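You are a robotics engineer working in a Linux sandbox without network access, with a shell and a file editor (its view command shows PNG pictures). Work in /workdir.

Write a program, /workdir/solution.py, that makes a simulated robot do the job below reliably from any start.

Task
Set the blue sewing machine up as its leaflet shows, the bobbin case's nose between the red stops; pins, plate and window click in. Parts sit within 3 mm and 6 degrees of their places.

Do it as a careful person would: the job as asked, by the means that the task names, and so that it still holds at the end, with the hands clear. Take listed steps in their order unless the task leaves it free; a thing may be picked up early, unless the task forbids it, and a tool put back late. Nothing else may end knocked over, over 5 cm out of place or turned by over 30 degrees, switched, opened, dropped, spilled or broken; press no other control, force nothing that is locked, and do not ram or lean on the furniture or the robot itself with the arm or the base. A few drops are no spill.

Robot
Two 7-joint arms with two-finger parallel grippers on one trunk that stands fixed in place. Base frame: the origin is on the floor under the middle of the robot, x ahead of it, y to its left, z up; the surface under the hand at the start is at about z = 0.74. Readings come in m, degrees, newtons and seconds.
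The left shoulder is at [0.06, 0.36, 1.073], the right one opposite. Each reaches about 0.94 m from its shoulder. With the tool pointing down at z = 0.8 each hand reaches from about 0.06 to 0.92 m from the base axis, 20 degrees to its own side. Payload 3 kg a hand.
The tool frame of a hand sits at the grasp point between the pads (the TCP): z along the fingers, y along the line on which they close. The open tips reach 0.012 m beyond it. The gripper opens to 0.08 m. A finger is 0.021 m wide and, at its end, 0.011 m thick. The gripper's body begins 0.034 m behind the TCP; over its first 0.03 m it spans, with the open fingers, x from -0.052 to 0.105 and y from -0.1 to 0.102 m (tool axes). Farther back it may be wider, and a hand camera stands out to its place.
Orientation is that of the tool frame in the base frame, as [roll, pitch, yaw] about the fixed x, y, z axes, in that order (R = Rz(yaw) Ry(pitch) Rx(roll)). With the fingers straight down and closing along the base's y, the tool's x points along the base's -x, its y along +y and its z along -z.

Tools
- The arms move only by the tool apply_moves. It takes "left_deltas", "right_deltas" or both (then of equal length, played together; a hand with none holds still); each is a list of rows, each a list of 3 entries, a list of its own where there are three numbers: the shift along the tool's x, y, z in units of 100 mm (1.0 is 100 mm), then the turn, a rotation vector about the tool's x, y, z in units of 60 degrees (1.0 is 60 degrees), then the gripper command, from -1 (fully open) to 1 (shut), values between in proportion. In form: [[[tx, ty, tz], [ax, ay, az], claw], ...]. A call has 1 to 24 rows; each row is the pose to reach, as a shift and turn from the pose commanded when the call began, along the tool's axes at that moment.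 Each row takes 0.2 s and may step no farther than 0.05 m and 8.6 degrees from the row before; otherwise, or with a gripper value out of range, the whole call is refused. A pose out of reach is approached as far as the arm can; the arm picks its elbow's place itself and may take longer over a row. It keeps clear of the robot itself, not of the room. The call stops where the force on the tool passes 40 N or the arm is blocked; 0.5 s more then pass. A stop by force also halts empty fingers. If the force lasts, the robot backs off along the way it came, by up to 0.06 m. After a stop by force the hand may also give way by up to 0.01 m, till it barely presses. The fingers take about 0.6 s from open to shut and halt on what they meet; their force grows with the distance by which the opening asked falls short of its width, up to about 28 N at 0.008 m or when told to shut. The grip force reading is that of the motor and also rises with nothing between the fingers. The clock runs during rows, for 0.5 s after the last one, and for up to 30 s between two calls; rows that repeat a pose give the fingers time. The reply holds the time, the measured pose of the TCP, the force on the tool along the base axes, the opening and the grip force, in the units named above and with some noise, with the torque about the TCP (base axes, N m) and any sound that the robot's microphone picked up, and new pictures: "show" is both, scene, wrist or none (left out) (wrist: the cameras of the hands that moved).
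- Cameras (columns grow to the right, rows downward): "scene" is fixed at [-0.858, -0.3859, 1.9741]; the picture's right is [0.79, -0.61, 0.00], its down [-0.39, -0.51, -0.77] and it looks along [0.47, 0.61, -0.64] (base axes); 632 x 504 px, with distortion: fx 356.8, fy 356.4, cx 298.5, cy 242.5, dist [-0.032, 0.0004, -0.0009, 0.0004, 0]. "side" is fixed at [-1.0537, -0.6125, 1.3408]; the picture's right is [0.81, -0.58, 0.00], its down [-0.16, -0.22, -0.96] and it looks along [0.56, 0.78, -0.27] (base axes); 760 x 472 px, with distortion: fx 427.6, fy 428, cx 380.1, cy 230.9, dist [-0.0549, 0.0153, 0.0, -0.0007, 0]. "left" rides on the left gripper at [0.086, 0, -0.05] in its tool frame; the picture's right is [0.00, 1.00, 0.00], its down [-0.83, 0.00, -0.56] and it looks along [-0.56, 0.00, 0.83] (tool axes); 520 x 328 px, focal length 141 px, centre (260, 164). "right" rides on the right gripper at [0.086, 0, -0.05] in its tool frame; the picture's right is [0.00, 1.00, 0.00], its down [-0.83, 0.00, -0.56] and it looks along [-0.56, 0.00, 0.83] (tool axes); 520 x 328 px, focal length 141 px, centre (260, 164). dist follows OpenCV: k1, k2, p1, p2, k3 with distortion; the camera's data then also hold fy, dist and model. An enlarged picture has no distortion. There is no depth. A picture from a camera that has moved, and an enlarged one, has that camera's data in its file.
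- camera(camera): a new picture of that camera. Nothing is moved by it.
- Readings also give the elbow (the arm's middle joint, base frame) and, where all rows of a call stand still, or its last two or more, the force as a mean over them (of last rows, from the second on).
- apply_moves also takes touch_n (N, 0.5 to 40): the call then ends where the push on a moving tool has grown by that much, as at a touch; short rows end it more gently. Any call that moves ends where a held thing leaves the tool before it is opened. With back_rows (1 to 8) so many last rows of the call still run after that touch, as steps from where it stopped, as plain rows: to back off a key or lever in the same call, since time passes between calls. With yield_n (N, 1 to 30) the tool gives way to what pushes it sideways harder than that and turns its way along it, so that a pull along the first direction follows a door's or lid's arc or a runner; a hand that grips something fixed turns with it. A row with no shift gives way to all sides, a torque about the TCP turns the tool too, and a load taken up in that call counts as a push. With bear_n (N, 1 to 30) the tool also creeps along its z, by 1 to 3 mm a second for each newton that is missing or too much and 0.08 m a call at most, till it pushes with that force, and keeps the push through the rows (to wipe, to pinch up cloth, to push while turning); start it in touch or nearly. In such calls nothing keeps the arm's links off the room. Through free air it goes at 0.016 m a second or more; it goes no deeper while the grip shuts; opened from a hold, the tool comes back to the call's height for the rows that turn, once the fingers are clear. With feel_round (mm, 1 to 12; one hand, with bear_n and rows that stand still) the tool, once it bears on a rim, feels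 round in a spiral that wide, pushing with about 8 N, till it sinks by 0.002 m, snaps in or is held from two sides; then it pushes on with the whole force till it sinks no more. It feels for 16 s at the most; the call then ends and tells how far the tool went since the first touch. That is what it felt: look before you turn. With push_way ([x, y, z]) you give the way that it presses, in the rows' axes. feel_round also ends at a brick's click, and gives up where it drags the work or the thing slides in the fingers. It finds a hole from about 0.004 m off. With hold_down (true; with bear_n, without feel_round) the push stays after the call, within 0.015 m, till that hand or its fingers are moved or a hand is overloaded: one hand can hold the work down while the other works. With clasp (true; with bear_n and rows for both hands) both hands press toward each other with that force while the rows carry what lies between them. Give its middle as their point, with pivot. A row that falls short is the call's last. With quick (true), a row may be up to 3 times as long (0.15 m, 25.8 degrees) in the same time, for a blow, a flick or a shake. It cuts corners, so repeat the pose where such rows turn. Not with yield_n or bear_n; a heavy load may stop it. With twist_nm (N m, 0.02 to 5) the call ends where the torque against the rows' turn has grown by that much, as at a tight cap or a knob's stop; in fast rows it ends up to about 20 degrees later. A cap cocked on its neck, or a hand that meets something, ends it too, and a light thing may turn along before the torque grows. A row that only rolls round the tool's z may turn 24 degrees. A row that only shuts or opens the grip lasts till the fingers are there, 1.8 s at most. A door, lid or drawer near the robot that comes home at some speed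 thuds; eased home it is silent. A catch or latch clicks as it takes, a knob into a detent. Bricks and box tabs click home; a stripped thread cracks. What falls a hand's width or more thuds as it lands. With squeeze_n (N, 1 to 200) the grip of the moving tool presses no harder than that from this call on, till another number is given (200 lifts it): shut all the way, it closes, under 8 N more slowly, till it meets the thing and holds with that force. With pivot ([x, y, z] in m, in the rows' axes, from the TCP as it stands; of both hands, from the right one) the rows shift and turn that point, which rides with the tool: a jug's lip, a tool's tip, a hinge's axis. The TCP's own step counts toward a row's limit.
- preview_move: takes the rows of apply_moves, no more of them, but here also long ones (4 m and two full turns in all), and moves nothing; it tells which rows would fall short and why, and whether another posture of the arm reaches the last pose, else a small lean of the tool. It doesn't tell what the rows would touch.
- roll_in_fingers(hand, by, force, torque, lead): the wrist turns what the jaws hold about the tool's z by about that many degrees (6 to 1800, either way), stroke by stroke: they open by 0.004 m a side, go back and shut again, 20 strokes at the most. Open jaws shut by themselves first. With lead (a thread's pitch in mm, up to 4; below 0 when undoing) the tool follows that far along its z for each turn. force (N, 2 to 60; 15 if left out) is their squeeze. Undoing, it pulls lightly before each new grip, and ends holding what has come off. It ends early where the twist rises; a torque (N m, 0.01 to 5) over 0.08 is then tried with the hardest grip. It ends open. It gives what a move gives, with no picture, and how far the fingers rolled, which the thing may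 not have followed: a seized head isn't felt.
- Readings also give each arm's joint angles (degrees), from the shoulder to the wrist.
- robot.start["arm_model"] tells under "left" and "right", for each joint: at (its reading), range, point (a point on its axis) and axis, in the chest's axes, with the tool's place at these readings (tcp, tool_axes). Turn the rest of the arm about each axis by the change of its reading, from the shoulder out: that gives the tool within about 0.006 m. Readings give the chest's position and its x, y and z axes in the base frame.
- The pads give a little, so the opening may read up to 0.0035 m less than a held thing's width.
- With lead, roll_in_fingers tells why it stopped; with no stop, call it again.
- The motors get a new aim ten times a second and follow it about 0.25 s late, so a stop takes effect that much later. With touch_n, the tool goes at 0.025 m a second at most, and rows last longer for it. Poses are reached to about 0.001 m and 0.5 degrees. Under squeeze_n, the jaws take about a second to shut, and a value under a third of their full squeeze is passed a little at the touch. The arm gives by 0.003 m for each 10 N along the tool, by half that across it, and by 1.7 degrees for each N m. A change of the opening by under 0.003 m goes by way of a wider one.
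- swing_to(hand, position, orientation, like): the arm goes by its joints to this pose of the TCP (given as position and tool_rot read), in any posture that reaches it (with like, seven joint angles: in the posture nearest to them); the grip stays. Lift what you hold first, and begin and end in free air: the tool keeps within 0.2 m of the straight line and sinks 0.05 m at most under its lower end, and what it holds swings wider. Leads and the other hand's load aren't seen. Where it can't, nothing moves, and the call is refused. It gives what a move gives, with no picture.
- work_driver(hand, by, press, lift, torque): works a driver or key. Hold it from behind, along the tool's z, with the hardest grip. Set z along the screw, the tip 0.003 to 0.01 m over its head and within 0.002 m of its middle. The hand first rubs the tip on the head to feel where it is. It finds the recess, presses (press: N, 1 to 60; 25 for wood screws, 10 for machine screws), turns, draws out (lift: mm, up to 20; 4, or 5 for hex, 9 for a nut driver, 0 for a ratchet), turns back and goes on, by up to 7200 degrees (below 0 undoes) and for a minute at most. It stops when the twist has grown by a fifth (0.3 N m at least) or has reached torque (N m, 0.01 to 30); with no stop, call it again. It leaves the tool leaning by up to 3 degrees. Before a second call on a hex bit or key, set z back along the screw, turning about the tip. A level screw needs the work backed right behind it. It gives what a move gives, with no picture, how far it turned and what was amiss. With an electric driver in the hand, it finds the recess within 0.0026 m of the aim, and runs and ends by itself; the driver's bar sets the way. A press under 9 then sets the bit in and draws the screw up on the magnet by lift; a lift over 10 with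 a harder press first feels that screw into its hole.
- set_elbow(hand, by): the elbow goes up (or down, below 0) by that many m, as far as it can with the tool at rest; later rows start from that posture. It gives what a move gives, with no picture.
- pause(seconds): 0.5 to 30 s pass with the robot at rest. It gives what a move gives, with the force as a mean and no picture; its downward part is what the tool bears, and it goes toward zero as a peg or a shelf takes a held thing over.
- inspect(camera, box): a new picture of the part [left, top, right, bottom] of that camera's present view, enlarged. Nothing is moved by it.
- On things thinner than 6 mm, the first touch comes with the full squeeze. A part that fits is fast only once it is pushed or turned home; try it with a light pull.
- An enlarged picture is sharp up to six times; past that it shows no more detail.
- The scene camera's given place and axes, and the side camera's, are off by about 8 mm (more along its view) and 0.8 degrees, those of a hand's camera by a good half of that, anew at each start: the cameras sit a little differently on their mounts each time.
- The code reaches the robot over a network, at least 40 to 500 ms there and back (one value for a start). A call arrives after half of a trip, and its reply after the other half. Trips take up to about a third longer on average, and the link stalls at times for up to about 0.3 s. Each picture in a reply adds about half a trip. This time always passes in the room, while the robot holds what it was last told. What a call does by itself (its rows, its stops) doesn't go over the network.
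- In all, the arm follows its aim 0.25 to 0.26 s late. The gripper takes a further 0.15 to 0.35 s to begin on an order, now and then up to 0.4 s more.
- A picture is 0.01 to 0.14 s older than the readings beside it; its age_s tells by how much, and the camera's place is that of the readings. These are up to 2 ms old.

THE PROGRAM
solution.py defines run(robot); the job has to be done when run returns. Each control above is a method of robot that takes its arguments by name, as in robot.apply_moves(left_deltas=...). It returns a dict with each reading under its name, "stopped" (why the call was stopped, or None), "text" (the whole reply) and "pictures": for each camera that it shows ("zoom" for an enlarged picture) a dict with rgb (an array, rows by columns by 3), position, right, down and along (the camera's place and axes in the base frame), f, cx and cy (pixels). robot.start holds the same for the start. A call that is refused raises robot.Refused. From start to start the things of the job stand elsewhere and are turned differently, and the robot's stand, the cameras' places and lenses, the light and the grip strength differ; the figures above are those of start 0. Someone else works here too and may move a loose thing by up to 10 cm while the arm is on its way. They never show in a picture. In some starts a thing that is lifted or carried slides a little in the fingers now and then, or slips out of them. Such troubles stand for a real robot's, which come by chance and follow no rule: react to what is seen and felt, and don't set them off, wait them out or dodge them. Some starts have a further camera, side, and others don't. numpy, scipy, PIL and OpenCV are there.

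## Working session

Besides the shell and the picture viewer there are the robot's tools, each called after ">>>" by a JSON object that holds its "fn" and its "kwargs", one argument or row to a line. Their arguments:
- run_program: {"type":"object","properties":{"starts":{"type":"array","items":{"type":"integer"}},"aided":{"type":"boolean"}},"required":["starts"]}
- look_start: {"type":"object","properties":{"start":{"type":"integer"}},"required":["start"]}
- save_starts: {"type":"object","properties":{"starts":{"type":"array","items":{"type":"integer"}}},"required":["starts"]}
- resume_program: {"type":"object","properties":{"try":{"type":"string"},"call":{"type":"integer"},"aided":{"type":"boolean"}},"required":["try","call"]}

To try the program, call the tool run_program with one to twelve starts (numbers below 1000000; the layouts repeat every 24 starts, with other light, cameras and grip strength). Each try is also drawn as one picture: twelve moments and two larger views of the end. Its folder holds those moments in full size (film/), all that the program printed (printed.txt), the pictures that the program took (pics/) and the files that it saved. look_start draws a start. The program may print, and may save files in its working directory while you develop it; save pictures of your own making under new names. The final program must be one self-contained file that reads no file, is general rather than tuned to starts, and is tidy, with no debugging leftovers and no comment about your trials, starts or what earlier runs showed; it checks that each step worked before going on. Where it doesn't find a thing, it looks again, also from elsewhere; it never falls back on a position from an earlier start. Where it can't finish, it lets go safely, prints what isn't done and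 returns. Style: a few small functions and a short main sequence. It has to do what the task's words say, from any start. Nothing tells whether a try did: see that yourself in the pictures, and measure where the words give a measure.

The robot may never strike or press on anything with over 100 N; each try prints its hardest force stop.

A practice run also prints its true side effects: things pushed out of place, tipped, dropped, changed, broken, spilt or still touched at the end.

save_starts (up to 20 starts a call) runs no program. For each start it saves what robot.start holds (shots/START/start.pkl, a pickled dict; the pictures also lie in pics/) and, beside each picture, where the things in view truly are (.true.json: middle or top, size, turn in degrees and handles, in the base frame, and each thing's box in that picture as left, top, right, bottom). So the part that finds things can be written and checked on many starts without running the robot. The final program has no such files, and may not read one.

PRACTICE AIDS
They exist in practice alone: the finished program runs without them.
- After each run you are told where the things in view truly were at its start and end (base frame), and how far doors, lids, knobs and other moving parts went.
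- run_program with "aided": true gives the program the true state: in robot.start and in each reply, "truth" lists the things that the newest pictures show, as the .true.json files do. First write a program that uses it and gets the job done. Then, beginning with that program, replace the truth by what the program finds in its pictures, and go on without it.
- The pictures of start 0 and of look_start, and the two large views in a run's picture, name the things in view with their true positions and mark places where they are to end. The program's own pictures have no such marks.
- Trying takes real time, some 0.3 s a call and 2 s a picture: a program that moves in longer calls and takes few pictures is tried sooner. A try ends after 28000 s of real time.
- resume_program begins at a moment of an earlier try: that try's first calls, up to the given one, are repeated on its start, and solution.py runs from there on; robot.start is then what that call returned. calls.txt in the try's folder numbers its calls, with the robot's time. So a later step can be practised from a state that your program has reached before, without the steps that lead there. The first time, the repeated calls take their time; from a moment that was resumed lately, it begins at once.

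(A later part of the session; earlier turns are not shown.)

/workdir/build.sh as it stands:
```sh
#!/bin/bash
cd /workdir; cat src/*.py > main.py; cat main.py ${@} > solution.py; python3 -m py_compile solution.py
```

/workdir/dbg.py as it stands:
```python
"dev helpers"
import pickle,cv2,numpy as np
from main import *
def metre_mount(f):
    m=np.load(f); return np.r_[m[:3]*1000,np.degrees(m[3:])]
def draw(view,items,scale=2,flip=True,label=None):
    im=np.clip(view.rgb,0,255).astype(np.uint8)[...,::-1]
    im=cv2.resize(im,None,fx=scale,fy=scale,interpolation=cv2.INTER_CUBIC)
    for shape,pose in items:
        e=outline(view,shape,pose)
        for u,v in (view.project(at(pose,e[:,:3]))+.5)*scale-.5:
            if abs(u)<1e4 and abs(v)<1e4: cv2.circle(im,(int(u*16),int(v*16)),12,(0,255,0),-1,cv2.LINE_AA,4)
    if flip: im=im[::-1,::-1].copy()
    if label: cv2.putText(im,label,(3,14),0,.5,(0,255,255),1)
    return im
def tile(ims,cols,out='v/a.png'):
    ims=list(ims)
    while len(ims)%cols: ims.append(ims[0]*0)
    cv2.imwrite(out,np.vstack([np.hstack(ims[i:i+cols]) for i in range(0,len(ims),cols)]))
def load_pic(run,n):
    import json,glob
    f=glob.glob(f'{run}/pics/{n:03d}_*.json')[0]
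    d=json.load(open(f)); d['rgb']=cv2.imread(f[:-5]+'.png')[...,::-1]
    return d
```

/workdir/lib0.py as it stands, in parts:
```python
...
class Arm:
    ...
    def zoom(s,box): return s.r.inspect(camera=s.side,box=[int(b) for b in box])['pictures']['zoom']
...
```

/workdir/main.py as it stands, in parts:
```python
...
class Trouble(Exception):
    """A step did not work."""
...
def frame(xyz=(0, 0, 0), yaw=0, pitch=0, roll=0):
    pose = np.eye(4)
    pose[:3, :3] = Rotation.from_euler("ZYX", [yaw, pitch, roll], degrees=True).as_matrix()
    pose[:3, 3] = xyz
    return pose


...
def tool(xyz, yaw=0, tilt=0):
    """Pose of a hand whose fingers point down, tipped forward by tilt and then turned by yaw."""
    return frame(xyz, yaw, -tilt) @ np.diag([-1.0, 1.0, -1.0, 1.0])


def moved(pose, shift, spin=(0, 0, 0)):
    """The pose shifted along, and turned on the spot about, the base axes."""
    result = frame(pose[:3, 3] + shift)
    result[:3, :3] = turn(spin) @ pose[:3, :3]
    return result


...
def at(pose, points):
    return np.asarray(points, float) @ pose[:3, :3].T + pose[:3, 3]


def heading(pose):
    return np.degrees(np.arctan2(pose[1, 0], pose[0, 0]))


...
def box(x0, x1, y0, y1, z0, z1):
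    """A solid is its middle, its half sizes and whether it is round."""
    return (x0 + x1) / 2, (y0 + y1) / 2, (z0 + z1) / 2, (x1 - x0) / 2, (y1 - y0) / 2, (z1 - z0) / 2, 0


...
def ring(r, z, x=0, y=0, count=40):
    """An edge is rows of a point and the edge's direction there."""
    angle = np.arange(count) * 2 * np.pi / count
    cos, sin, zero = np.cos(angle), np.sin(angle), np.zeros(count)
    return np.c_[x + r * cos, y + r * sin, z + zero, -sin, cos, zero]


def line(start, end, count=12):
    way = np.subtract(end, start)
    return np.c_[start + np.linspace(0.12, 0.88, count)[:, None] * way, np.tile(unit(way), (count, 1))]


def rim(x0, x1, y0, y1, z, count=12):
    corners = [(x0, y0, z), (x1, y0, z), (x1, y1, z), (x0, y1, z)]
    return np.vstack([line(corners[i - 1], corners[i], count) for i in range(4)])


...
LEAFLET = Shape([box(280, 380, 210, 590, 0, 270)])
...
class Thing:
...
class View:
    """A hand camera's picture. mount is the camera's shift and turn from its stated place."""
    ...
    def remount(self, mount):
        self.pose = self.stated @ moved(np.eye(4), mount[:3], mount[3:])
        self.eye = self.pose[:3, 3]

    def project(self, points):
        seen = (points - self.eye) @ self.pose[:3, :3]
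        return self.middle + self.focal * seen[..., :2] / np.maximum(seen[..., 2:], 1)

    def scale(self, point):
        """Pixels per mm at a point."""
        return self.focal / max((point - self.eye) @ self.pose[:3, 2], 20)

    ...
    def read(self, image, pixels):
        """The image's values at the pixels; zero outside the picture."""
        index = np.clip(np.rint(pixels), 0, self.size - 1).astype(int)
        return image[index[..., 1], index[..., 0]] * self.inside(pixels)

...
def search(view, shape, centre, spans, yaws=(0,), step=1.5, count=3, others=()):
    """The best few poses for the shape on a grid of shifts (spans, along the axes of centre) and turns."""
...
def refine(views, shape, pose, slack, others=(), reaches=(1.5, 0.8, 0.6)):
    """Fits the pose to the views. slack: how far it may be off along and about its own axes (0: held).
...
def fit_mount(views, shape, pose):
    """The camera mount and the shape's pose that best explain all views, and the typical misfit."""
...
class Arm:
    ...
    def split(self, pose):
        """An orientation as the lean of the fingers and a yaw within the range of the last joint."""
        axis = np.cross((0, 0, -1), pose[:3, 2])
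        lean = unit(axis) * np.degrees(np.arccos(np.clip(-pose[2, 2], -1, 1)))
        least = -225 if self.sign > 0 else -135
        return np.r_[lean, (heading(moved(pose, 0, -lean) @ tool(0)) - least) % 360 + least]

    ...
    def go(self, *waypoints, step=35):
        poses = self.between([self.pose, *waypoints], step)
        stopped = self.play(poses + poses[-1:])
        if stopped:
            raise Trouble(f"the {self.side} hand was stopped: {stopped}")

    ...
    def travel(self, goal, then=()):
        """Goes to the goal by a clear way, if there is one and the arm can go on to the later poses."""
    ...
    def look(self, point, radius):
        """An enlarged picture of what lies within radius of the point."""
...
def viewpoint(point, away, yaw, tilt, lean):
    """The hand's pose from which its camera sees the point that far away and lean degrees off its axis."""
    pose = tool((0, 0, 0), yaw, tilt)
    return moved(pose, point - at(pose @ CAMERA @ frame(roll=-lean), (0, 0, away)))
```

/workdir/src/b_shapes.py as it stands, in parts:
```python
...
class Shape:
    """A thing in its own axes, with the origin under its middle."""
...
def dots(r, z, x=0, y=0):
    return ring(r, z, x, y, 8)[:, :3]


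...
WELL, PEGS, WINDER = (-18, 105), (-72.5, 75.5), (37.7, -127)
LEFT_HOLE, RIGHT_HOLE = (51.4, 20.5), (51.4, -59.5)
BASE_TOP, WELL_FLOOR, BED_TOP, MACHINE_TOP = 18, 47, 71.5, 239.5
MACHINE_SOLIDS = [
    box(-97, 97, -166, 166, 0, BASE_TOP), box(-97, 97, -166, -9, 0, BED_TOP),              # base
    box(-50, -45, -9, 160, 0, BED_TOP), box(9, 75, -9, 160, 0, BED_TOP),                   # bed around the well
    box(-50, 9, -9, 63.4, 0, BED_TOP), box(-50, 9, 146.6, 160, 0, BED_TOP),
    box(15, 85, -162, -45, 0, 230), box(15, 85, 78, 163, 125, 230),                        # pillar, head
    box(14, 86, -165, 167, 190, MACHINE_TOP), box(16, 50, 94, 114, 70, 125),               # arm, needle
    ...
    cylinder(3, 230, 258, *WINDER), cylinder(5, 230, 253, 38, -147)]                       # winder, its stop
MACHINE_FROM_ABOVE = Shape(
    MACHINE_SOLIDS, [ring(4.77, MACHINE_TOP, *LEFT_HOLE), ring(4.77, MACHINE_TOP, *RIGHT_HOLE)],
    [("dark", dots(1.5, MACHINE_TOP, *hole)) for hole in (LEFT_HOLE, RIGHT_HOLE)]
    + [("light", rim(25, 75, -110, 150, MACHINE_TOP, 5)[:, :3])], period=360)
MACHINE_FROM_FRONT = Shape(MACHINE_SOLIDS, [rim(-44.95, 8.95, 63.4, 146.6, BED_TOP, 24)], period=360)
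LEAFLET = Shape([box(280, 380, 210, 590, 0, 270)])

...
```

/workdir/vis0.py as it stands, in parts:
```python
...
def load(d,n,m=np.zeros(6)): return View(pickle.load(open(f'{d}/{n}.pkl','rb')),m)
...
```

View /workdir/v/a.png

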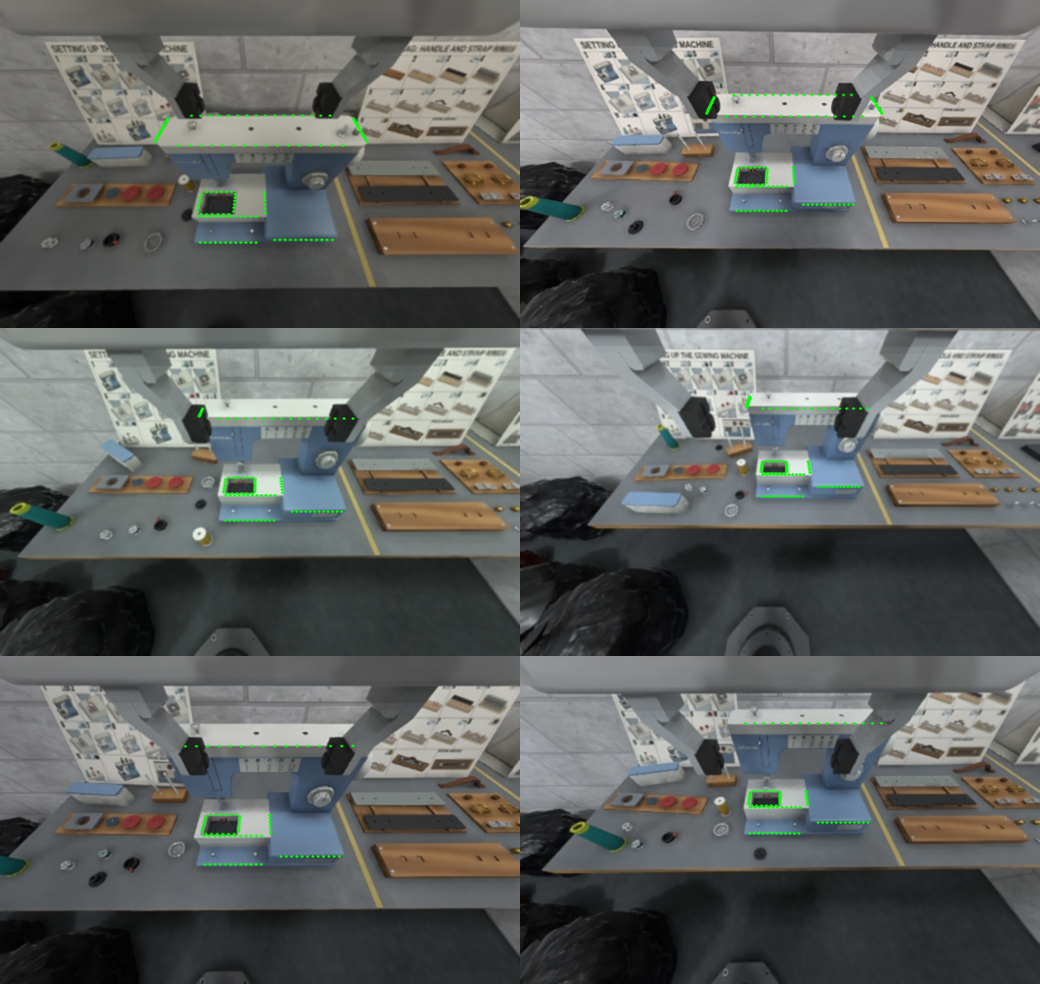

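```bash
cd /workdir; python3 - <<'E'
import re
s=open('src/b_shapes.py').read()
s=s.replace('''MACHINE_FROM_ABOVE = Shape(
    MACHINE_SOLIDS, [ring(4.77, MACHINE_TOP, *LEFT_HOLE), ring(4.77, MACHINE_TOP, *RIGHT_HOLE)],
    [("dark", dots(1.5, MACHINE_TOP, *hole)) for hole in (LEFT_HOLE, RIGHT_HOLE)]
    + [("light", rim(25, 75, -110, 150, MACHINE_TOP, 5)[:, :3])], period=360)
MACHINE_FROM_FRONT = Shape(MACHINE_SOLIDS, [rim(-44.95, 8.95, 63.4, 146.6, BED_TOP, 24)], period=360)
''','''MACHINE = Shape(MACHINE_SOLIDS,
                [rim(14, 86, -165, 167, MACHINE_TOP - 1, 16), rim(-45, 9, 63.4, 146.6, BED_TOP, 6),
                 line((-50, -9, BED_TOP), (-50, 160, BED_TOP)), line((-50, -9, BED_TOP), (15, -9, BED_TOP), 6),
                 line((-97, -166, BED_TOP), (-97, -9, BED_TOP)), line((-97, -9, BASE_TOP), (-97, 166, BASE_TOP))],
                [("blue", rim(-85, -30, -150, -25, BED_TOP, 4)[:, :3]), ("dark", dots(12, BED_TOP, *WELL)),
                 ("blue", line((-85, 0, BASE_TOP), (-85, 160, BASE_TOP))[:, :3]),
                 ("light", rim(-40, 0, 5, 50, BED_TOP, 3)[:, :3])], period=360)
MACHINE_HOLES = Shape(MACHINE_SOLIDS, [ring(4.77, MACHINE_TOP, *LEFT_HOLE), ring(4.77, MACHINE_TOP, *RIGHT_HOLE)])
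MACHINE_WELL = Shape(MACHINE_SOLIDS, [rim(-44.95, 8.95, 63.4, 146.6, BED_TOP, 24)])
''')
open('src/b_shapes.py','w').write(s)
E
./build.sh; cat > t2.py <<'E'
from dbg import *
import time
for pre,shape,mf in (('rc',MACHINE_HOLES,'mR0.npy'),('lc',MACHINE_WELL,'mL0.npy')):
    vs=[View(pickle.load(open(f'runs/006_start0/{pre}{i}.pkl','rb')),np.zeros(6)) for i in range(8)]
    t=time.time()
    try:
        m,p,e=fit_mount(vs,shape,frame((661,-205,740),1))
        print(m.round(2),p[:3,3].round(2),heading(p),e,time.time()-t); print(metre_mount(mf).round(2))
    except Trouble as e: print(e)
    tile([draw(v,[(shape,p)],1) for v in vs],4,f'v/{"a" if pre=="rc" else "b"}.png')
E
python3 t2.py; cat e4.py | head -60
```

```text
[-0.76 -0.39 -2.    0.18 -0.19  0.31] [ 657.98 -199.93  740.  ] -0.1000721983048402 0.06065713086639983 1.6614153385162354
[-0.82  0.26 -2.04  0.31 -0.18  0.34]
the machine shows in too few pictures
def run(robot):
    L=Arm(robot,'left'); Rr=Arm(robot,'right')
    Rr.go([.35,-.5,1.15])
    f=[.69,.145,.757]
    for k,(yaw,pitch,lean,d) in enumerate([(0,-25,0,.3),(50,-10,-25,.25),(80,10,0,.3),(20,25,-30,.2),(0,0,-30,.18),(-40,0,-5,.28),(-70,-10,-25,.3),(0,20,0,.35)]):
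        aim(L,f,d,yaw,pitch,lean); snap(L,f'lc{k}',L.zoom_at(f,.045))
    L.go([.5,.1,1.12],pose())
    well=[.645,-.1,.79]
    for i,(yaw,pitch,lean,d) in enumerate([(0,0,-25,.3),(0,20,-25,.22),(-35,10,-10,.25),(35,10,-10,.28),(0,35,-5,.24)]):
        aim(L,well,d,yaw,pitch,lean); snap(L,f'well{i}',L.zoom_at(well,.045)); snap(L,f'bed{i}',L.zoom_at([.64,-.13,.79],.09))
    L.go([.45,.1,1.12],pose())
    L.go([.62,.1,1.0],pose(-70,30)); L.go(); snap(L,'side0',L.zoom_at([.69,-.08,.87],.13))
    L.go([.45,.3,1.12],pose())
    Rr.go([.6,-.3,1.15])
    h=[.708,-.225,.975]
    for k,(yaw,pitch,lean,d) in enumerate([(0,-15,-10,.25),(50,-10,-25,.22),(80,10,0,.25),(20,25,-30,.16),(0,0,-30,.16),(-40,0,-5,.22),(-70,-10,-25,.25),(0,30,0,.3)]):
        aim(Rr,h,d,yaw,pitch,lean); snap(Rr,f'rc{k}',Rr.zoom_at(h,.045))
        if k in (1,3,4,7): snap(Rr,f'wind{k}',Rr.zoom_at([.708,-.34,.985],.03))
        if k in (0,3,7): snap(Rr,f'top{k}',Rr.zoom_at([.708,-.2,.975],.13))
    Rr.go([.45,-.2,1.1],pose(90,60)); Rr.go()
    L.go([.45,.1,1.05],pose(0,0)); L.go(); snap(Rr,'hand0',Rr.zoom_at(L.mp+[-.02,0,.08],.15))
    L.go(R=pose(-90,0)); L.go(); snap(Rr,'hand1',Rr.zoom_at(L.mp+[0,0,.08],.15))
    L.go(R=pose(0,0),claw=1); L.go(); snap(Rr,'hand2',Rr.zoom_at(L.mp,.04))
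    L.go(R=pose(-90,0),claw=.5); L.go(); snap(Rr,'hand3',Rr.zoom_at(L.mp,.04)); print(L.rep['text'])
    L.go([.45,.3,1.1],pose(0,0))
    L.go([.9,.3,1.2]); print(L.p,L.mp); L.go(); print(L.p,L.mp);L.go(); print(L.p,L.mp)
    print(robot.preview_move(left_deltas=[[[-1,0,0],[0,0,0],0]]))
```

View /workdir/v/b.png

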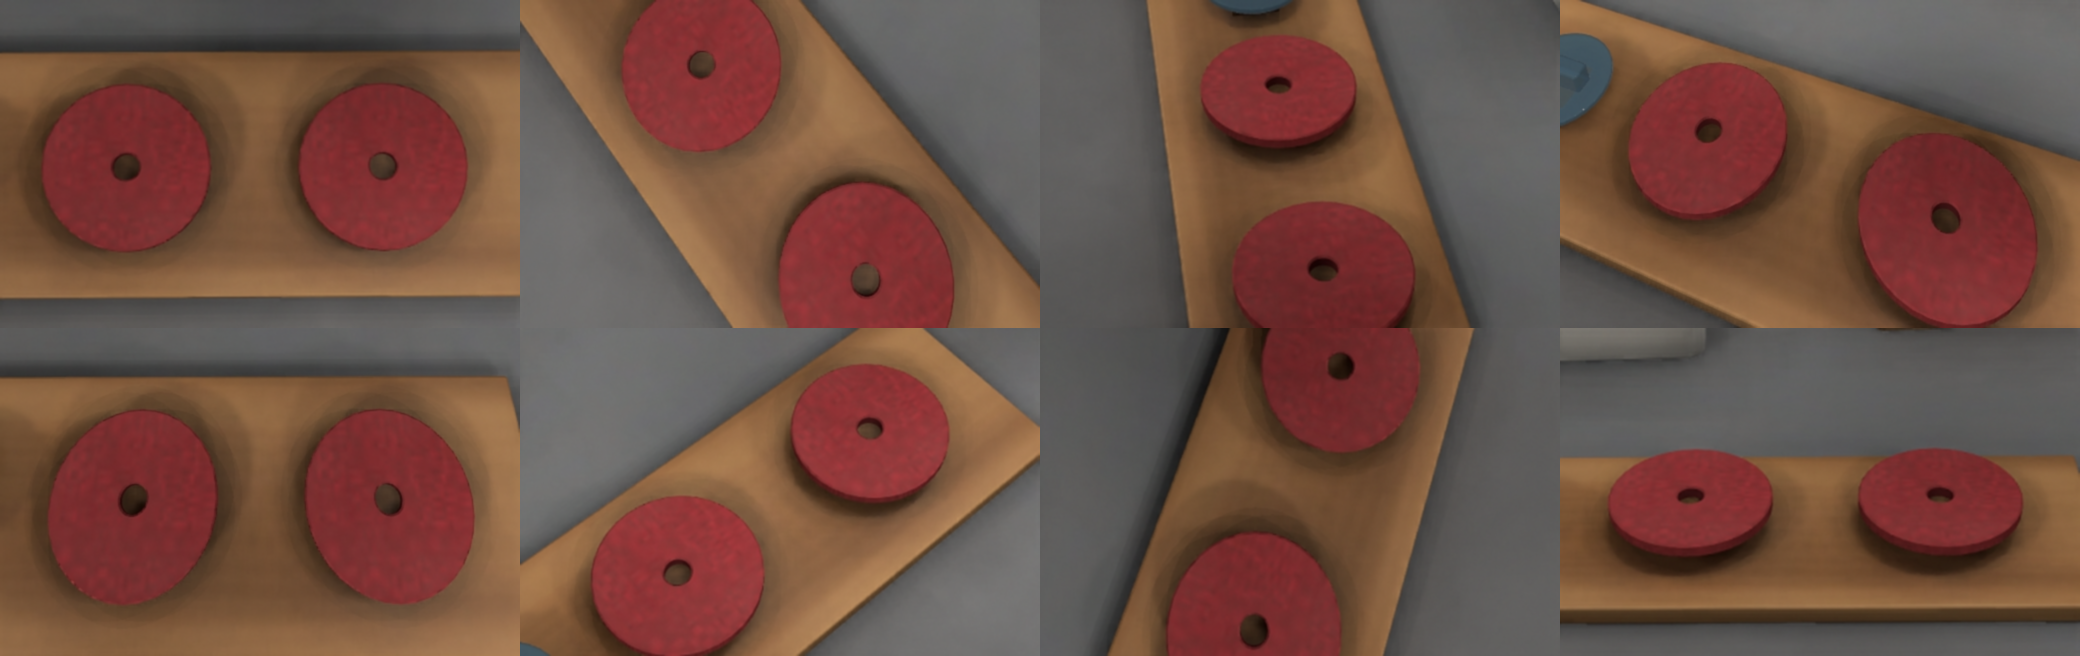

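```bash
cd /workdir; cat > src/e_find.py <<'E'
# ---------------------------------------------------------------- finding things

# Viewpoints as (distance, yaw, tilt, lean).
HOLE_VIEWS = [(250, 0, -10, -15), (220, 50, -10, -25), (250, 80, 10, 0), (160, 20, 25, -30), (135, 10, 0, 12),
              (220, -40, 0, -5), (300, 0, 30, 0)]
WELL_VIEWS = [(280, 35, 10, -10), (240, 0, 35, -5), (130, 0, 27, -15), (220, 0, 20, -25), (300, 0, 0, -25),
              (250, -35, 10, -10), (230, -70, 10, -20)]


def park(arm):
    arm.travel(tool(arm.shoulder * (0, 1, 0) + (420, 60 * arm.sign, arm.things[0].pose[2, 3] + 380)))


def find_machine(arm):
    """The machine's rough pose, from the hand's whole picture."""
    for shift in ((0, 0, 0), (-60, 0, 60), (0, 100, 0), (0, -200, 0)):
        arm.go(moved(arm.pose, shift))
        view = View(arm.robot.camera(camera=arm.side)["pictures"][arm.side], arm.mount)
        for pose in search(view, MACHINE, frame((700, -200, 740)), (200, 250, 0), range(-20, 21, 5), 5, 1):
            return refine([view], MACHINE, pose, (10, 10, 0, 0, 0, 5), reaches=(6, 4, 3))[0]
    raise Trouble("the machine was not found")


def calibrate(arm, shape, point, radius, viewpoints):
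    """Looks at a feature of the machine from many sides, to learn both its place and the camera's mount."""
    machine = arm.things[0]
    target = at(machine.pose, point)
    views = [arm.look(target, radius) for away, yaw, tilt, lean in viewpoints
             if arm.travel(viewpoint(target, away, heading(machine.pose) + yaw, tilt, lean))]
    arm.mount, machine.pose, misfit = fit_mount(views, shape, machine.pose)
    print(arm.side, len(views), arm.mount.round(2), machine.pose[:3, 3].round(2), round(heading(machine.pose), 2), misfit)
    return machine.pose


def overview(arm, point, radius):
    """A picture of the table around the point, from as nearly above as the arm can get."""
    x, y, _ = point - arm.shoulder
    for tilt, lean in ((-10, -10), (0, -10), (0, 0), (10, 0), (20, 0)):
        if arm.travel(viewpoint(point, 370, np.degrees(np.arctan2(y, x)) / 2, tilt, lean)):
            return arm.look(point, radius)


E
cat > d1.py <<'E'
def run(robot):
    machine = Thing("machine", MACHINE)
    things = [machine]
    left, right = Arm(robot, "left", things), Arm(robot, "right", things)
    machine.pose = find_machine(right)
    things.append(Thing("leaflet", LEAFLET, machine.pose))
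    print(machine.pose[:3, 3], heading(machine.pose))
    park(left)
    calibrate(right, MACHINE_HOLES, (51.4, -19.5, MACHINE_TOP), 45, HOLE_VIEWS)
    park(right)
    calibrate(left, MACHINE_WELL, (*WELL, BED_TOP), 50, WELL_VIEWS)
    for x, y in ((-75, 230), (95, 230), (95, 490), (-75, 490)):
        print(overview(left, at(machine.pose, (x, y, 0)), 125) is not None)
    import pickle
    pickle.dump((left.mount, right.mount, machine.pose), open("cal.pkl", "wb"))
E
./build.sh d1.py
```

```text
(no output)
```

>>> {"fn": "run_program", "kwargs": {
  "starts": [0,1,2,3]
}}

```text
start 0: the program ran to its end; ended at 52 s after 51 calls; force stops 0; side effects: none; picture: runs/009_start0/film.png
truly, at the start (base frame, m): rotary hook middle [0.564, 0.068, 0.746], turned -2.0 degrees; bobbin case middle [0.568, 0.171, 0.746], turned 163.0 degrees; wound bobbin middle [0.561, 0.228, 0.746], turned -105.0 degrees; bare bobbin middle [0.564, 0.324, 0.746], turned -115.0 degrees; flat-bed attachment middle [0.812, 0.263, 0.766], turned 92.0 degrees; spool felt middle [0.69, 0.18, 0.755], turned -90.0 degrees; spool felt middle [0.69, 0.11, 0.755], turned -90.0 degrees; sewing cone middle [0.804, 0.398, 0.788], turned 13.0 degrees; thread spool middle [0.712, 0.015, 0.768], turned 77.0 degrees; spool holder middle [0.63, 0.004, 0.746], turned -112.0 degrees; hook plate middle [0.69, 0.315, 0.755], turned -90.0 degrees; bobbin window middle [0.69, 0.235, 0.758], turned -90.0 degrees; spool pin middle [0.837, 0.102, 0.793], turned -86.0 degrees; spool pin middle [0.84, 0.047, 0.793], turned -86.0 degrees; blue sewing machine stitch dial middle [0.665, -0.312, 0.875], turned to 0.0 degrees (shut 0.0, open 240.0); blue sewing machine handwheel middle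 [0.708, -0.374, 0.925], turned to 0.0 degrees (shut 0.0, open 360.0)
truly, at the end (base frame, m): rotary hook middle [0.564, 0.068, 0.746], turned -2.0 degrees; bobbin case middle [0.568, 0.171, 0.746], turned 163.0 degrees; wound bobbin middle [0.561, 0.228, 0.746], turned -105.0 degrees; bare bobbin middle [0.564, 0.324, 0.746], turned -115.0 degrees; flat-bed attachment middle [0.812, 0.263, 0.766], turned 92.0 degrees; spool felt middle [0.69, 0.18, 0.755], turned -90.0 degrees; spool felt middle [0.69, 0.11, 0.755], turned -90.0 degrees; sewing cone middle [0.804, 0.398, 0.788], turned 13.0 degrees; thread spool middle [0.712, 0.015, 0.768], turned 77.0 degrees; spool holder middle [0.63, 0.004, 0.746], turned -112.0 degrees; hook plate middle [0.69, 0.315, 0.755], turned -90.0 degrees; bobbin window middle [0.69, 0.235, 0.758], turned -90.0 degrees; spool pin middle [0.837, 0.102, 0.793], turned -86.0 degrees; spool pin middle [0.84, 0.047, 0.793], turned -86.0 degrees; small parts board middle [0.69, 0.225, 0.746], turned -90.0 degrees; blue sewing machine handwheel middle [0.708, -0.374, 0.925], turned to 0.0 degrees (shut 0.0, open 360.0)
truly, parts that move: blue sewing machine stitch dial turns from 0 (shut) to 240 (open) degrees: 0 at the start, 0 to 0 on the way, 0 at the end; blue sewing machine handwheel turns from 0 (shut) to 360 (open) degrees: 0 at the start, 0 to 0 on the way, 0 at the end
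[ 658.82931591 -198.49261451  740.        ] -0.13238170390121987
right 6 [-0.7   0.18 -2.29  0.34 -0.19  0.23] [ 657.89 -199.92  739.8 ] -0.03 0.08101451195063392
left 5 [ 1.51  3.73  0.43  0.3  -0.2   0.22] [ 658.06 -199.77  740.16] 0.04 0.06268507353875262
True
True
True
True

start 1: the program ran to its end; ended at 62 s after 51 calls; force stops 0; side effects: none; picture: runs/009_start1/film.png
truly, at the start (base frame, m): rotary hook middle [0.535, -0.05, 0.746], turned -23.0 degrees; bobbin case middle [0.6, 0.031, 0.746], turned -67.0 degrees; wound bobbin middle [0.553, 0.161, 0.746], turned -88.0 degrees; bare bobbin middle [0.573, 0.209, 0.746], turned -14.0 degrees; flat-bed attachment middle [0.787, 0.21, 0.766], turned -87.0 degrees; spool felt middle [0.693, 0.119, 0.755], turned -91.0 degrees; spool felt middle [0.692, 0.049, 0.755], turned -91.0 degrees; sewing cone middle [0.554, 0.288, 0.788], turned 160.0 degrees; thread spool middle [0.831, -0.129, 0.768], turned 31.0 degrees; spool holder middle [0.52, 0.104, 0.746], turned 60.0 degrees; hook plate middle [0.696, 0.254, 0.755], turned -91.0 degrees; bobbin window middle [0.694, 0.174, 0.758], turned -91.0 degrees; spool pin middle [0.772, 0.046, 0.793], turned -87.0 degrees; spool pin middle [0.775, -0.009, 0.793], turned -87.0 degrees; blue sewing machine stitch dial middle [0.665, -0.412, 0.875], turned to 0.0 degrees (shut 0.0, open 240.0); blue sewing machine handwheel middle [0.708, -0.474, 0.925], turned to 0.0 degrees (shut 0.0, open 360.0)
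truly, at the end (base frame, m): rotary hook middle [0.535, -0.05, 0.746], turned -23.0 degrees; bobbin case middle [0.6, 0.031, 0.746], turned -67.0 degrees; wound bobbin middle [0.553, 0.161, 0.746], turned -88.0 degrees; bare bobbin middle [0.573, 0.209, 0.746], turned -14.0 degrees; flat-bed attachment middle [0.787, 0.21, 0.766], turned -87.0 degrees; spool felt middle [0.693, 0.119, 0.755], turned -91.0 degrees; spool felt middle [0.692, 0.049, 0.755], turned -91.0 degrees; sewing cone middle [0.554, 0.288, 0.788], turned 160.0 degrees; thread spool middle [0.831, -0.129, 0.768], turned 31.0 degrees; spool holder middle [0.52, 0.104, 0.746], turned 60.0 degrees; hook plate middle [0.696, 0.254, 0.755], turned -91.0 degrees; bobbin window middle [0.694, 0.174, 0.758], turned -91.0 degrees; spool pin middle [0.772, 0.046, 0.793], turned -87.0 degrees; spool pin middle [0.775, -0.009, 0.793], turned -87.0 degrees; small parts board middle [0.694, 0.164, 0.746], turned -91.0 degrees; blue sewing machine stitch dial middle [0.665, -0.412, 0.875], turned to 0.0 degrees (shut 0.0, open 240.0)
truly, parts that move: blue sewing machine stitch dial turns from 0 (shut) to 240 (open) degrees: 0 at the start, 0 to 0 on the way, 0 at the end; blue sewing machine handwheel turns from 0 (shut) to 360 (open) degrees: 0 at the start, 0 to 0 on the way, 0 at the end
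[ 655.90471237 -294.95477781  740.        ] 0.02452140682601219
right 7 [-2.64  0.76  1.61 -0.23 -0.38 -0.54] [ 659.   -299.87  739.88] -0.03 0.06866822157627572
left 4 [ 1.420e+00 -6.920e+00 -1.184e+01 -3.900e-01  1.000e-02  1.600e-01] [ 658.52 -299.72  739.09] 0.14 0.06207422424011496
True
True
True
True

start 2: the program ran to its end; ended at 55 s after 51 calls; force stops 0; side effects: none; picture: runs/009_start2/film.png
truly, at the start (base frame, m): rotary hook middle [0.701, 0.024, 0.746], turned -75.0 degrees; bobbin case middle [0.557, 0.128, 0.746], turned -54.0 degrees; wound bobbin middle [0.54, 0.19, 0.746], turned -123.0 degrees; bare bobbin middle [0.528, 0.259, 0.746], turned -19.0 degrees; flat-bed attachment middle [0.813, 0.357, 0.766], turned 57.0 degrees; spool felt middle [0.696, 0.197, 0.755], turned -91.0 degrees; spool felt middle [0.696, 0.127, 0.755], turned -91.0 degrees; sewing cone middle [0.561, 0.398, 0.788], turned -168.0 degrees; thread spool middle [0.514, -0.009, 0.768], turned 167.0 degrees; spool holder middle [0.621, 0.031, 0.746], turned 32.0 degrees; hook plate middle [0.698, 0.332, 0.755], turned -91.0 degrees; bobbin window middle [0.697, 0.252, 0.758], turned -91.0 degrees; spool pin middle [0.833, 0.081, 0.793], turned -105.0 degrees; spool pin middle [0.819, 0.028, 0.793], turned -105.0 degrees; blue sewing machine stitch dial middle [0.665, -0.312, 0.875], turned to 0.0 degrees (shut 0.0, open 240.0); blue sewing machine middle [0.658, -0.2, 0.869], turned -90.0 degrees
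truly, at the end (base frame, m): rotary hook middle [0.701, 0.024, 0.746], turned -75.0 degrees; bobbin case middle [0.557, 0.128, 0.746], turned -54.0 degrees; wound bobbin middle [0.54, 0.19, 0.746], turned -123.0 degrees; bare bobbin middle [0.528, 0.259, 0.746], turned -19.0 degrees; flat-bed attachment middle [0.813, 0.357, 0.766], turned 57.0 degrees; spool felt middle [0.696, 0.197, 0.755], turned -91.0 degrees; spool felt middle [0.696, 0.127, 0.755], turned -91.0 degrees; sewing cone middle [0.561, 0.398, 0.788], turned -168.0 degrees; thread spool middle [0.514, -0.009, 0.768], turned 167.0 degrees; spool holder middle [0.621, 0.031, 0.746], turned 32.0 degrees; hook plate middle [0.698, 0.332, 0.755], turned -91.0 degrees; bobbin window middle [0.697, 0.252, 0.758], turned -91.0 degrees; spool pin middle [0.833, 0.081, 0.793], turned -105.0 degrees; spool pin middle [0.819, 0.028, 0.793], turned -105.0 degrees; small parts board middle [0.697, 0.242, 0.746], turned -91.0 degrees; blue sewing machine handwheel middle [0.708, -0.374, 0.925], turned to 0.0 degrees (shut 0.0, open 360.0)
truly, parts that move: blue sewing machine stitch dial turns from 0 (shut) to 240 (open) degrees: 0 at the start, 0 to 0 on the way, 0 at the end; blue sewing machine handwheel turns from 0 (shut) to 360 (open) degrees: 0 at the start, 0 to 0 on the way, 0 at the end
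[ 658.58039718 -207.69301133  740.        ] 0.2851989088132002
right 6 [ 5.36 -1.84  2.59  0.05  0.15  0.17] [ 658.51 -200.18  739.74] 0.06 0.09337540035067123
left 5 [ 2.35 -1.41 -3.67 -0.11 -0.14  0.51] [ 657.69 -199.87  740.47] -0.27 0.09494819929380083
True
True
True
True

start 3: the program ran to its end; ended at 59 s after 48 calls; force stops 0; side effects: none; picture: runs/009_start3/film.png
truly, at the start (base frame, m): rotary hook middle [0.519, 0.085, 0.746], turned -6.0 degrees; bobbin case middle [0.577, 0.064, 0.746], turned -169.0 degrees; wound bobbin middle [0.596, 0.196, 0.746], turned -100.0 degrees; bare bobbin middle [0.607, 0.25, 0.746], turned -116.0 degrees; flat-bed attachment middle [0.535, 0.307, 0.766], turned 88.0 degrees; spool felt middle [0.682, 0.254, 0.755], turned -87.0 degrees; spool felt middle [0.685, 0.184, 0.755], turned -87.0 degrees; sewing cone middle [0.827, 0.391, 0.788], turned 163.0 degrees; thread spool middle [0.678, 0.07, 0.768], turned 73.0 degrees; spool holder middle [0.822, 0.199, 0.746], turned -157.0 degrees; hook plate middle [0.675, 0.389, 0.755], turned -87.0 degrees; bobbin window middle [0.679, 0.309, 0.758], turned -87.0 degrees; spool pin middle [0.785, 0.129, 0.793], turned -62.0 degrees; spool pin middle [0.811, 0.081, 0.793], turned -62.0 degrees; blue sewing machine stitch dial middle [0.665, -0.262, 0.875], turned to 0.0 degrees (shut 0.0, open 240.0); blue sewing machine middle [0.658, -0.15, 0.869], turned -90.0 degrees
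truly, at the end (base frame, m): rotary hook middle [0.519, 0.085, 0.746], turned -6.0 degrees; bobbin case middle [0.577, 0.064, 0.746], turned -169.0 degrees; wound bobbin middle [0.596, 0.196, 0.746], turned -100.0 degrees; bare bobbin middle [0.607, 0.25, 0.746], turned -116.0 degrees; flat-bed attachment middle [0.535, 0.307, 0.766], turned 88.0 degrees; spool felt middle [0.682, 0.254, 0.755], turned -87.0 degrees; spool felt middle [0.685, 0.184, 0.755], turned -87.0 degrees; sewing cone middle [0.827, 0.391, 0.788], turned 163.0 degrees; thread spool middle [0.678, 0.07, 0.768], turned 73.0 degrees; spool holder middle [0.822, 0.199, 0.746], turned -157.0 degrees; hook plate middle [0.675, 0.389, 0.755], turned -87.0 degrees; bobbin window middle [0.679, 0.309, 0.758], turned -87.0 degrees; spool pin middle [0.785, 0.129, 0.793], turned -62.0 degrees; spool pin middle [0.811, 0.081, 0.793], turned -62.0 degrees; small parts board middle [0.68, 0.299, 0.746], turned -87.0 degrees; blue sewing machine handwheel middle [0.708, -0.324, 0.925], turned to 0.0 degrees (shut 0.0, open 360.0)
truly, parts that move: blue sewing machine stitch dial turns from 0 (shut) to 240 (open) degrees: 0 at the start, 0 to 0 on the way, 0 at the end; blue sewing machine handwheel turns from 0 (shut) to 360 (open) degrees: 0 at the start, 0 to 0 on the way, 0 at the end
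[ 663.23014609 -141.83025032  740.        ] 1.2826827762441473
right 5 [-3.28 -2.94  7.96  0.06 -0.18 -0.07] [ 659.06 -150.9   739.82] 0.07 0.056270054710955114
left 5 [  1.54 -16.6   -0.07  -1.15  -0.11   0.61] [ 653.88 -147.77  735.29] -0.33 0.16953028600953063
True
True
True
True
```

```bash
cd /workdir; cat runs/009_start3/calls.txt | head -60; ls runs/009_start3/pics; cat > t3.py <<'E'
from dbg import *
import glob,sys
run=sys.argv[1]
mL,mR,M=pickle.load(open(run+'/cal.pkl','rb'))
ns=sorted(int(f.split('/')[-1][:3]) for f in glob.glob(run+'/pics/*zoom.json'))
ims=[]
for n in ns[:-4]:
    p=load_pic(run,n); v=View(p,mL)
    hole=abs(v.project(at(M,(51.4,-19.5,MACHINE_TOP)))-(260,164)).max()<60
    v.remount(mR if hole else mL)
    ims.append(draw(v,[(MACHINE_HOLES if hole else MACHINE_WELL,M)],1,label=str(n)))
tile(ims,3)
E
python3 t3.py runs/009_start3
```

```text
1 1.1 s apply_moves
2 1.2 s camera
3 2.5 s preview_move
4 4.2 s apply_moves
5 12.6 s preview_move
6 16.1 s apply_moves
7 16.2 s inspect
8 16.5 s preview_move
9 19.4 s apply_moves
10 19.5 s inspect
11 19.8 s preview_move
12 21.5 s apply_moves
13 21.6 s inspect
14 21.9 s preview_move
15 24.4 s apply_moves
16 24.6 s inspect
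17 24.9 s preview_move
18 27.3 s apply_moves
19 27.5 s inspect
20 28.9 s preview_move
21 31.5 s apply_moves
22 31.8 s preview_move
23 35.9 s apply_moves
24 36.0 s inspect
25 36.4 s preview_move
26 38.6 s apply_moves
27 38.8 s inspect
28 39.1 s preview_move
29 40.7 s apply_moves
30 40.9 s inspect
31 41.2 s preview_move
32 43.1 s apply_moves
33 43.2 s inspect
34 43.7 s preview_move
35 46.1 s apply_moves
36 46.3 s inspect
37 47.9 s preview_move
38 49.8 s apply_moves
39 50.0 s inspect
40 50.3 s preview_move
41 52.1 s apply_moves
42 52.3 s inspect
43 52.6 s preview_move
44 55.2 s apply_moves
45 55.4 s inspect
46 55.6 s preview_move
47 58.3 s apply_moves
48 58.4 s inspect
000_left.json
000_left.png
000_right.json
000_right.png
000_scene.json
000_scene.png
000_side.json
000_side.png
002_right.json
002_right.png
008_zoom.json
008_zoom.png
012_zoom.json
012_zoom.png
015_zoom.json
015_zoom.png
018_zoom.json
018_zoom.png
022_zoom.json
022_zoom.png
028_zoom.json
028_zoom.png
032_zoom.json
032_zoom.png
035_zoom.json
035_zoom.png
038_zoom.json
038_zoom.png
042_zoom.json
042_zoom.png
046_zoom.json
046_zoom.png
049_zoom.json
049_zoom.png
053_zoom.json
053_zoom.png
056_zoom.json
056_zoom.png
```

View /workdir/v/a.png

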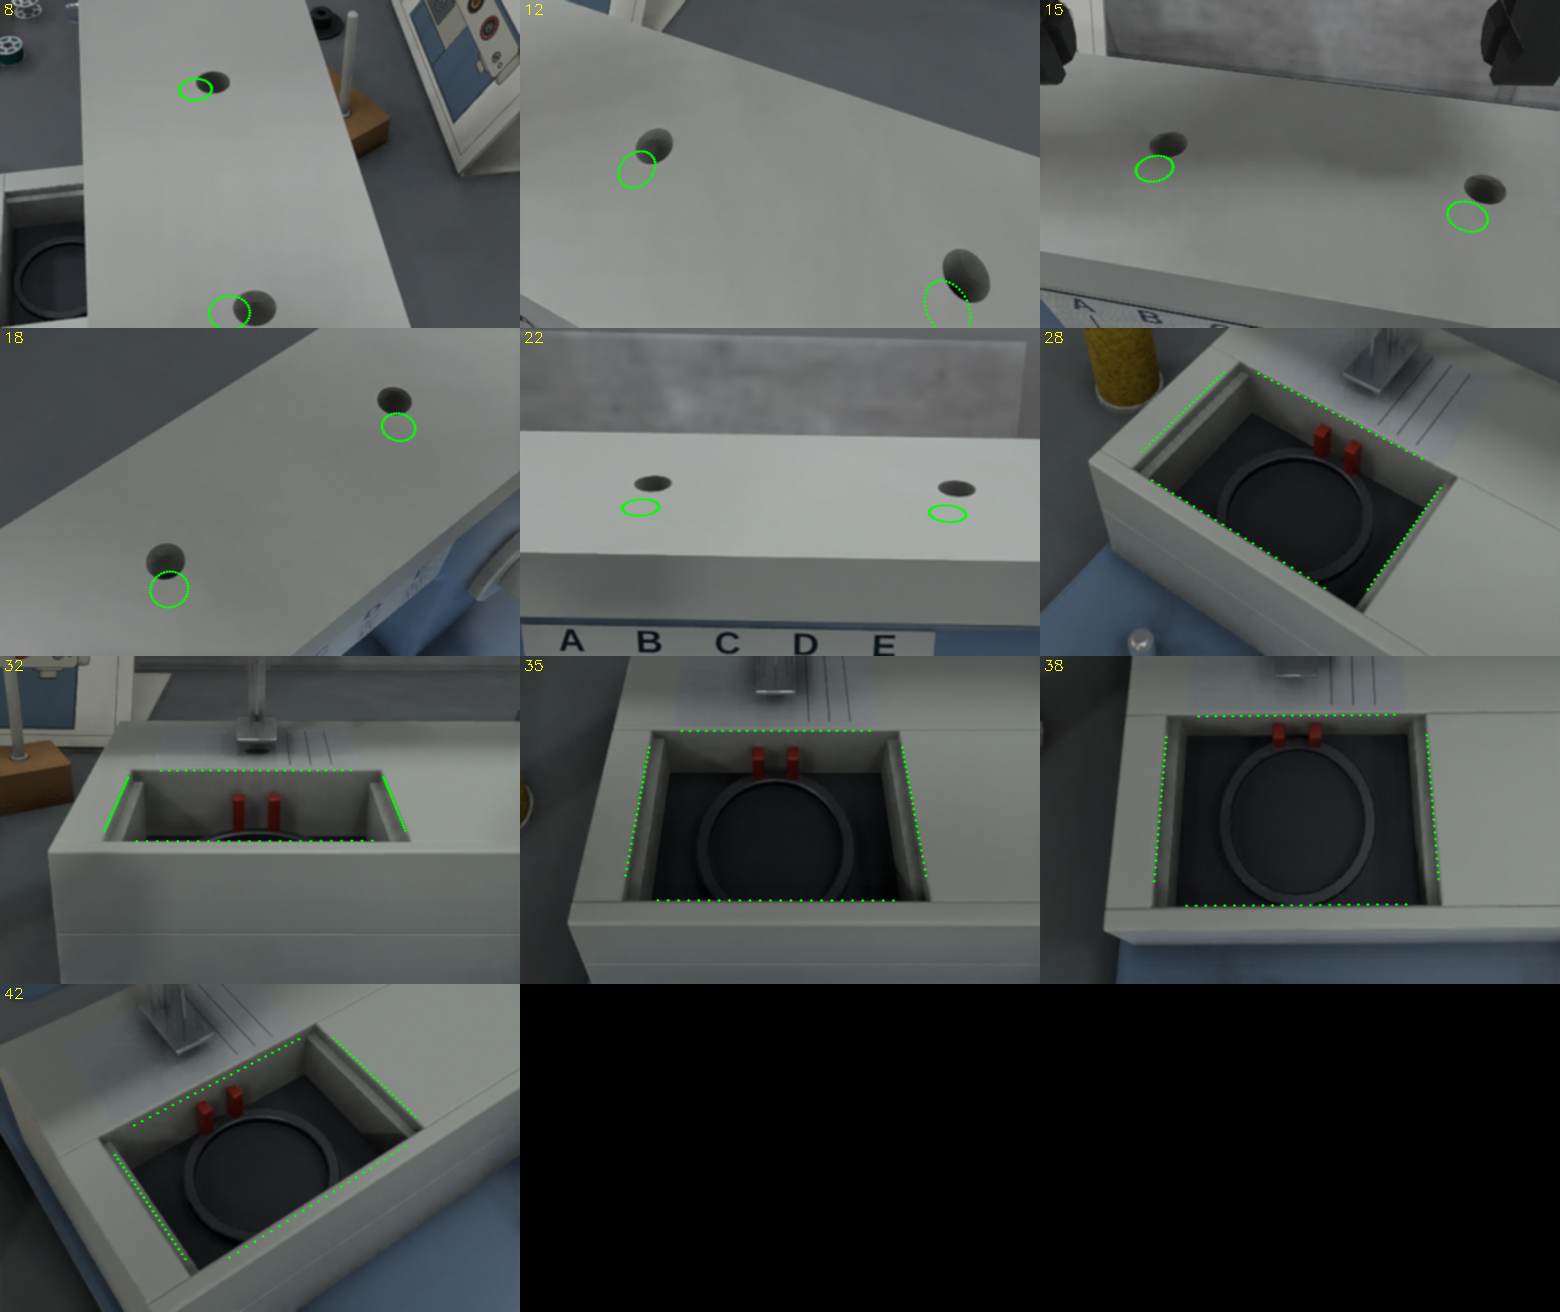

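```bash
cd /workdir; cat > t4.py <<'E'
from dbg import *
import glob,sys
L=pickle.load(open('layouts.pkl','rb'))
np.set_printoptions(suppress=True,linewidth=150)
for s in range(4):
    run=f'runs/009_start{s}'
    mL,mR,M=pickle.load(open(run+'/cal.pkl','rb'))
    T=frame((*L[s][0]*1000,740))
    ns=sorted(int(f.split('/')[-1][:3]) for f in glob.glob(run+'/pics/*zoom.json'))
    vs=[View(load_pic(run,n),mR) for n in ns[:-4]]
    ages=[load_pic(run,n)['age_s'] for n in ns[:-4]]
    vs=[v for v in vs if abs(v.project(at(T,(51.4,-19.5,MACHINE_TOP)))-(260,164)).max()<60]
    # hole centres by separate fits
    obs=[]
    for v in vs:
        for h in (LEFT_HOLE,RIGHT_HOLE):
            sh=Shape([box(-30,30,-30,30,-10,0)],[ring(4.77,0)])
            p=T@frame((*h,MACHINE_TOP))
            p=search(v,sh,p,(6,6,0),step=.5,count=1)[0]
            p,share=refine([v],sh,p,(3,3,0,0,0,0))
            if share>.7: obs.append((v,np.r_[h,MACHINE_TOP],v.project(p[:3,3])))
    def f(x,free):
        P=moved(T,x[6:9]*free,(0,0,x[9]*free)); out=[]
        for v,h,px in obs:
            v.remount(x[:6]); q=at(P,h); out.append((v.project(q)-px)/v.scale(q))
        return np.concatenate(out)
    for free in (1,0):
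        r=least_squares(f,np.zeros(10),args=(free,))
        print(s,len(obs),r.x.round(2),'rms',np.sqrt(np.mean(r.fun**2)).round(3))
        if free: print('   sd per 0.1mm',(0.1*np.sqrt(np.diag(inv(r.jac.T@r.jac)))).round(2))
        print('   ',r.fun.round(2))
    print(ages)
E
python3 t4.py
```

```text
0 12 [-0.75  0.19 -2.24  0.33 -0.18  0.22 -0.11  0.03 -0.17 -0.01] rms 0.091
   sd per 0.1mm [0.13 0.17 0.12 0.03 0.03 0.04 0.06 0.09 0.15 0.06]
    [-0.17 -0.02  0.08 -0.04 -0.07 -0.07 -0.03 -0.12 -0.03 -0.04  0.18 -0.06 -0.    0.07  0.03  0.13 -0.16  0.   -0.07 -0.    0.13  0.06  0.12  0.09]
0 12 [-0.8   0.41 -2.26  0.34 -0.17  0.21  0.    0.    0.    0.  ] rms 0.101
    [-0.14 -0.04  0.08 -0.05 -0.15 -0.1  -0.13 -0.19 -0.05 -0.02  0.18 -0.02  0.01  0.08  0.    0.14 -0.07 -0.02  0.01  0.    0.13  0.1   0.13  0.13]
[0.021, 0.036, 0.023, 0.03, 0.025, 0.04, 0.042, 0.037, 0.017, 0.025, 0.027]
1 14 [-2.65  0.84  1.56 -0.22 -0.38 -0.55  1.02  0.11 -0.08 -0.02] rms 0.075
   sd per 0.1mm [0.13 0.16 0.12 0.03 0.03 0.04 0.05 0.08 0.11 0.05]
    [ 0.07 -0.03  0.15  0.   -0.    0.04  0.02 -0.04 -0.1  -0.1  -0.06 -0.08  0.    0.01 -0.05 -0.01  0.05 -0.04  0.1   0.03 -0.14  0.04 -0.18  0.09
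  0.09  0.02  0.04  0.07]
1 14 [-2.42 -0.2   0.88 -0.35 -0.41 -0.47  0.    0.    0.    0.  ] rms 0.399
    [-0.21 -0.49 -0.11 -0.31  0.5  -0.    0.44  0.04  0.82  0.15  0.75  0.4   0.11  0.03 -0.2   0.12  0.   -0.18  0.1   0.04 -1.06  0.03 -0.96  0.08
 -0.03 -0.04 -0.15  0.13]
[0.02, 0.045, 0.029, 0.033, 0.035, 0.036, 0.024, 0.022, 0.024, 0.028, 0.038]
2 12 [ 5.52 -1.88  2.57  0.05  0.15  0.16  0.44 -0.05 -0.31  0.06] rms 0.13
   sd per 0.1mm [0.13 0.17 0.12 0.03 0.03 0.04 0.06 0.09 0.15 0.06]
    [-0.15 -0.23  0.09 -0.19 -0.06  0.23 -0.07  0.15  0.02  0.01 -0.04 -0.09 -0.1  -0.11  0.05 -0.05  0.06  0.24  0.16  0.24  0.01 -0.07  0.04 -0.13]
2 12 [ 5.61 -2.17  2.09 -0.01  0.14  0.16  0.    0.    0.    0.  ] rms 0.228
    [-0.2  -0.45  0.02 -0.49  0.28  0.36  0.36  0.37  0.13  0.17  0.02 -0.01 -0.11 -0.12  0.05 -0.11 -0.26  0.23 -0.22  0.15 -0.03  0.01 -0.03 -0.09]
[0.024, 0.035, 0.039, 0.029, 0.032, 0.028, 0.05, 0.028, 0.048, 0.049, 0.023]
3 10 [-3.11 -2.7   7.86  0.13 -0.22 -0.13  1.05 -0.96 -0.29  0.11] rms 0.039
   sd per 0.1mm [0.13 0.18 0.15 0.04 0.03 0.05 0.06 0.1  0.25 0.07]
    [ 0.05  0.07 -0.02 -0.05 -0.07 -0.02  0.03  0.01  0.03  0.07  0.01 -0.01 -0.03  0.    0.05 -0.05 -0.03  0.01 -0.02 -0.03]
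3 10 [-2.05 -3.59  7.28 -0.04 -0.29 -0.01  0.    0.    0.    0.  ] rms 0.49
    [ 0.44  0.74  0.38  1.    0.15  0.12 -0.01  0.14  0.25  0.01  0.17 -0.01 -0.81 -0.8  -0.84 -0.8   0.2  -0.22  0.06 -0.18]
[0.044, 0.026, 0.033, 0.048, 0.031, 0.032, 0.048, 0.052, 0.031, 0.02]
```

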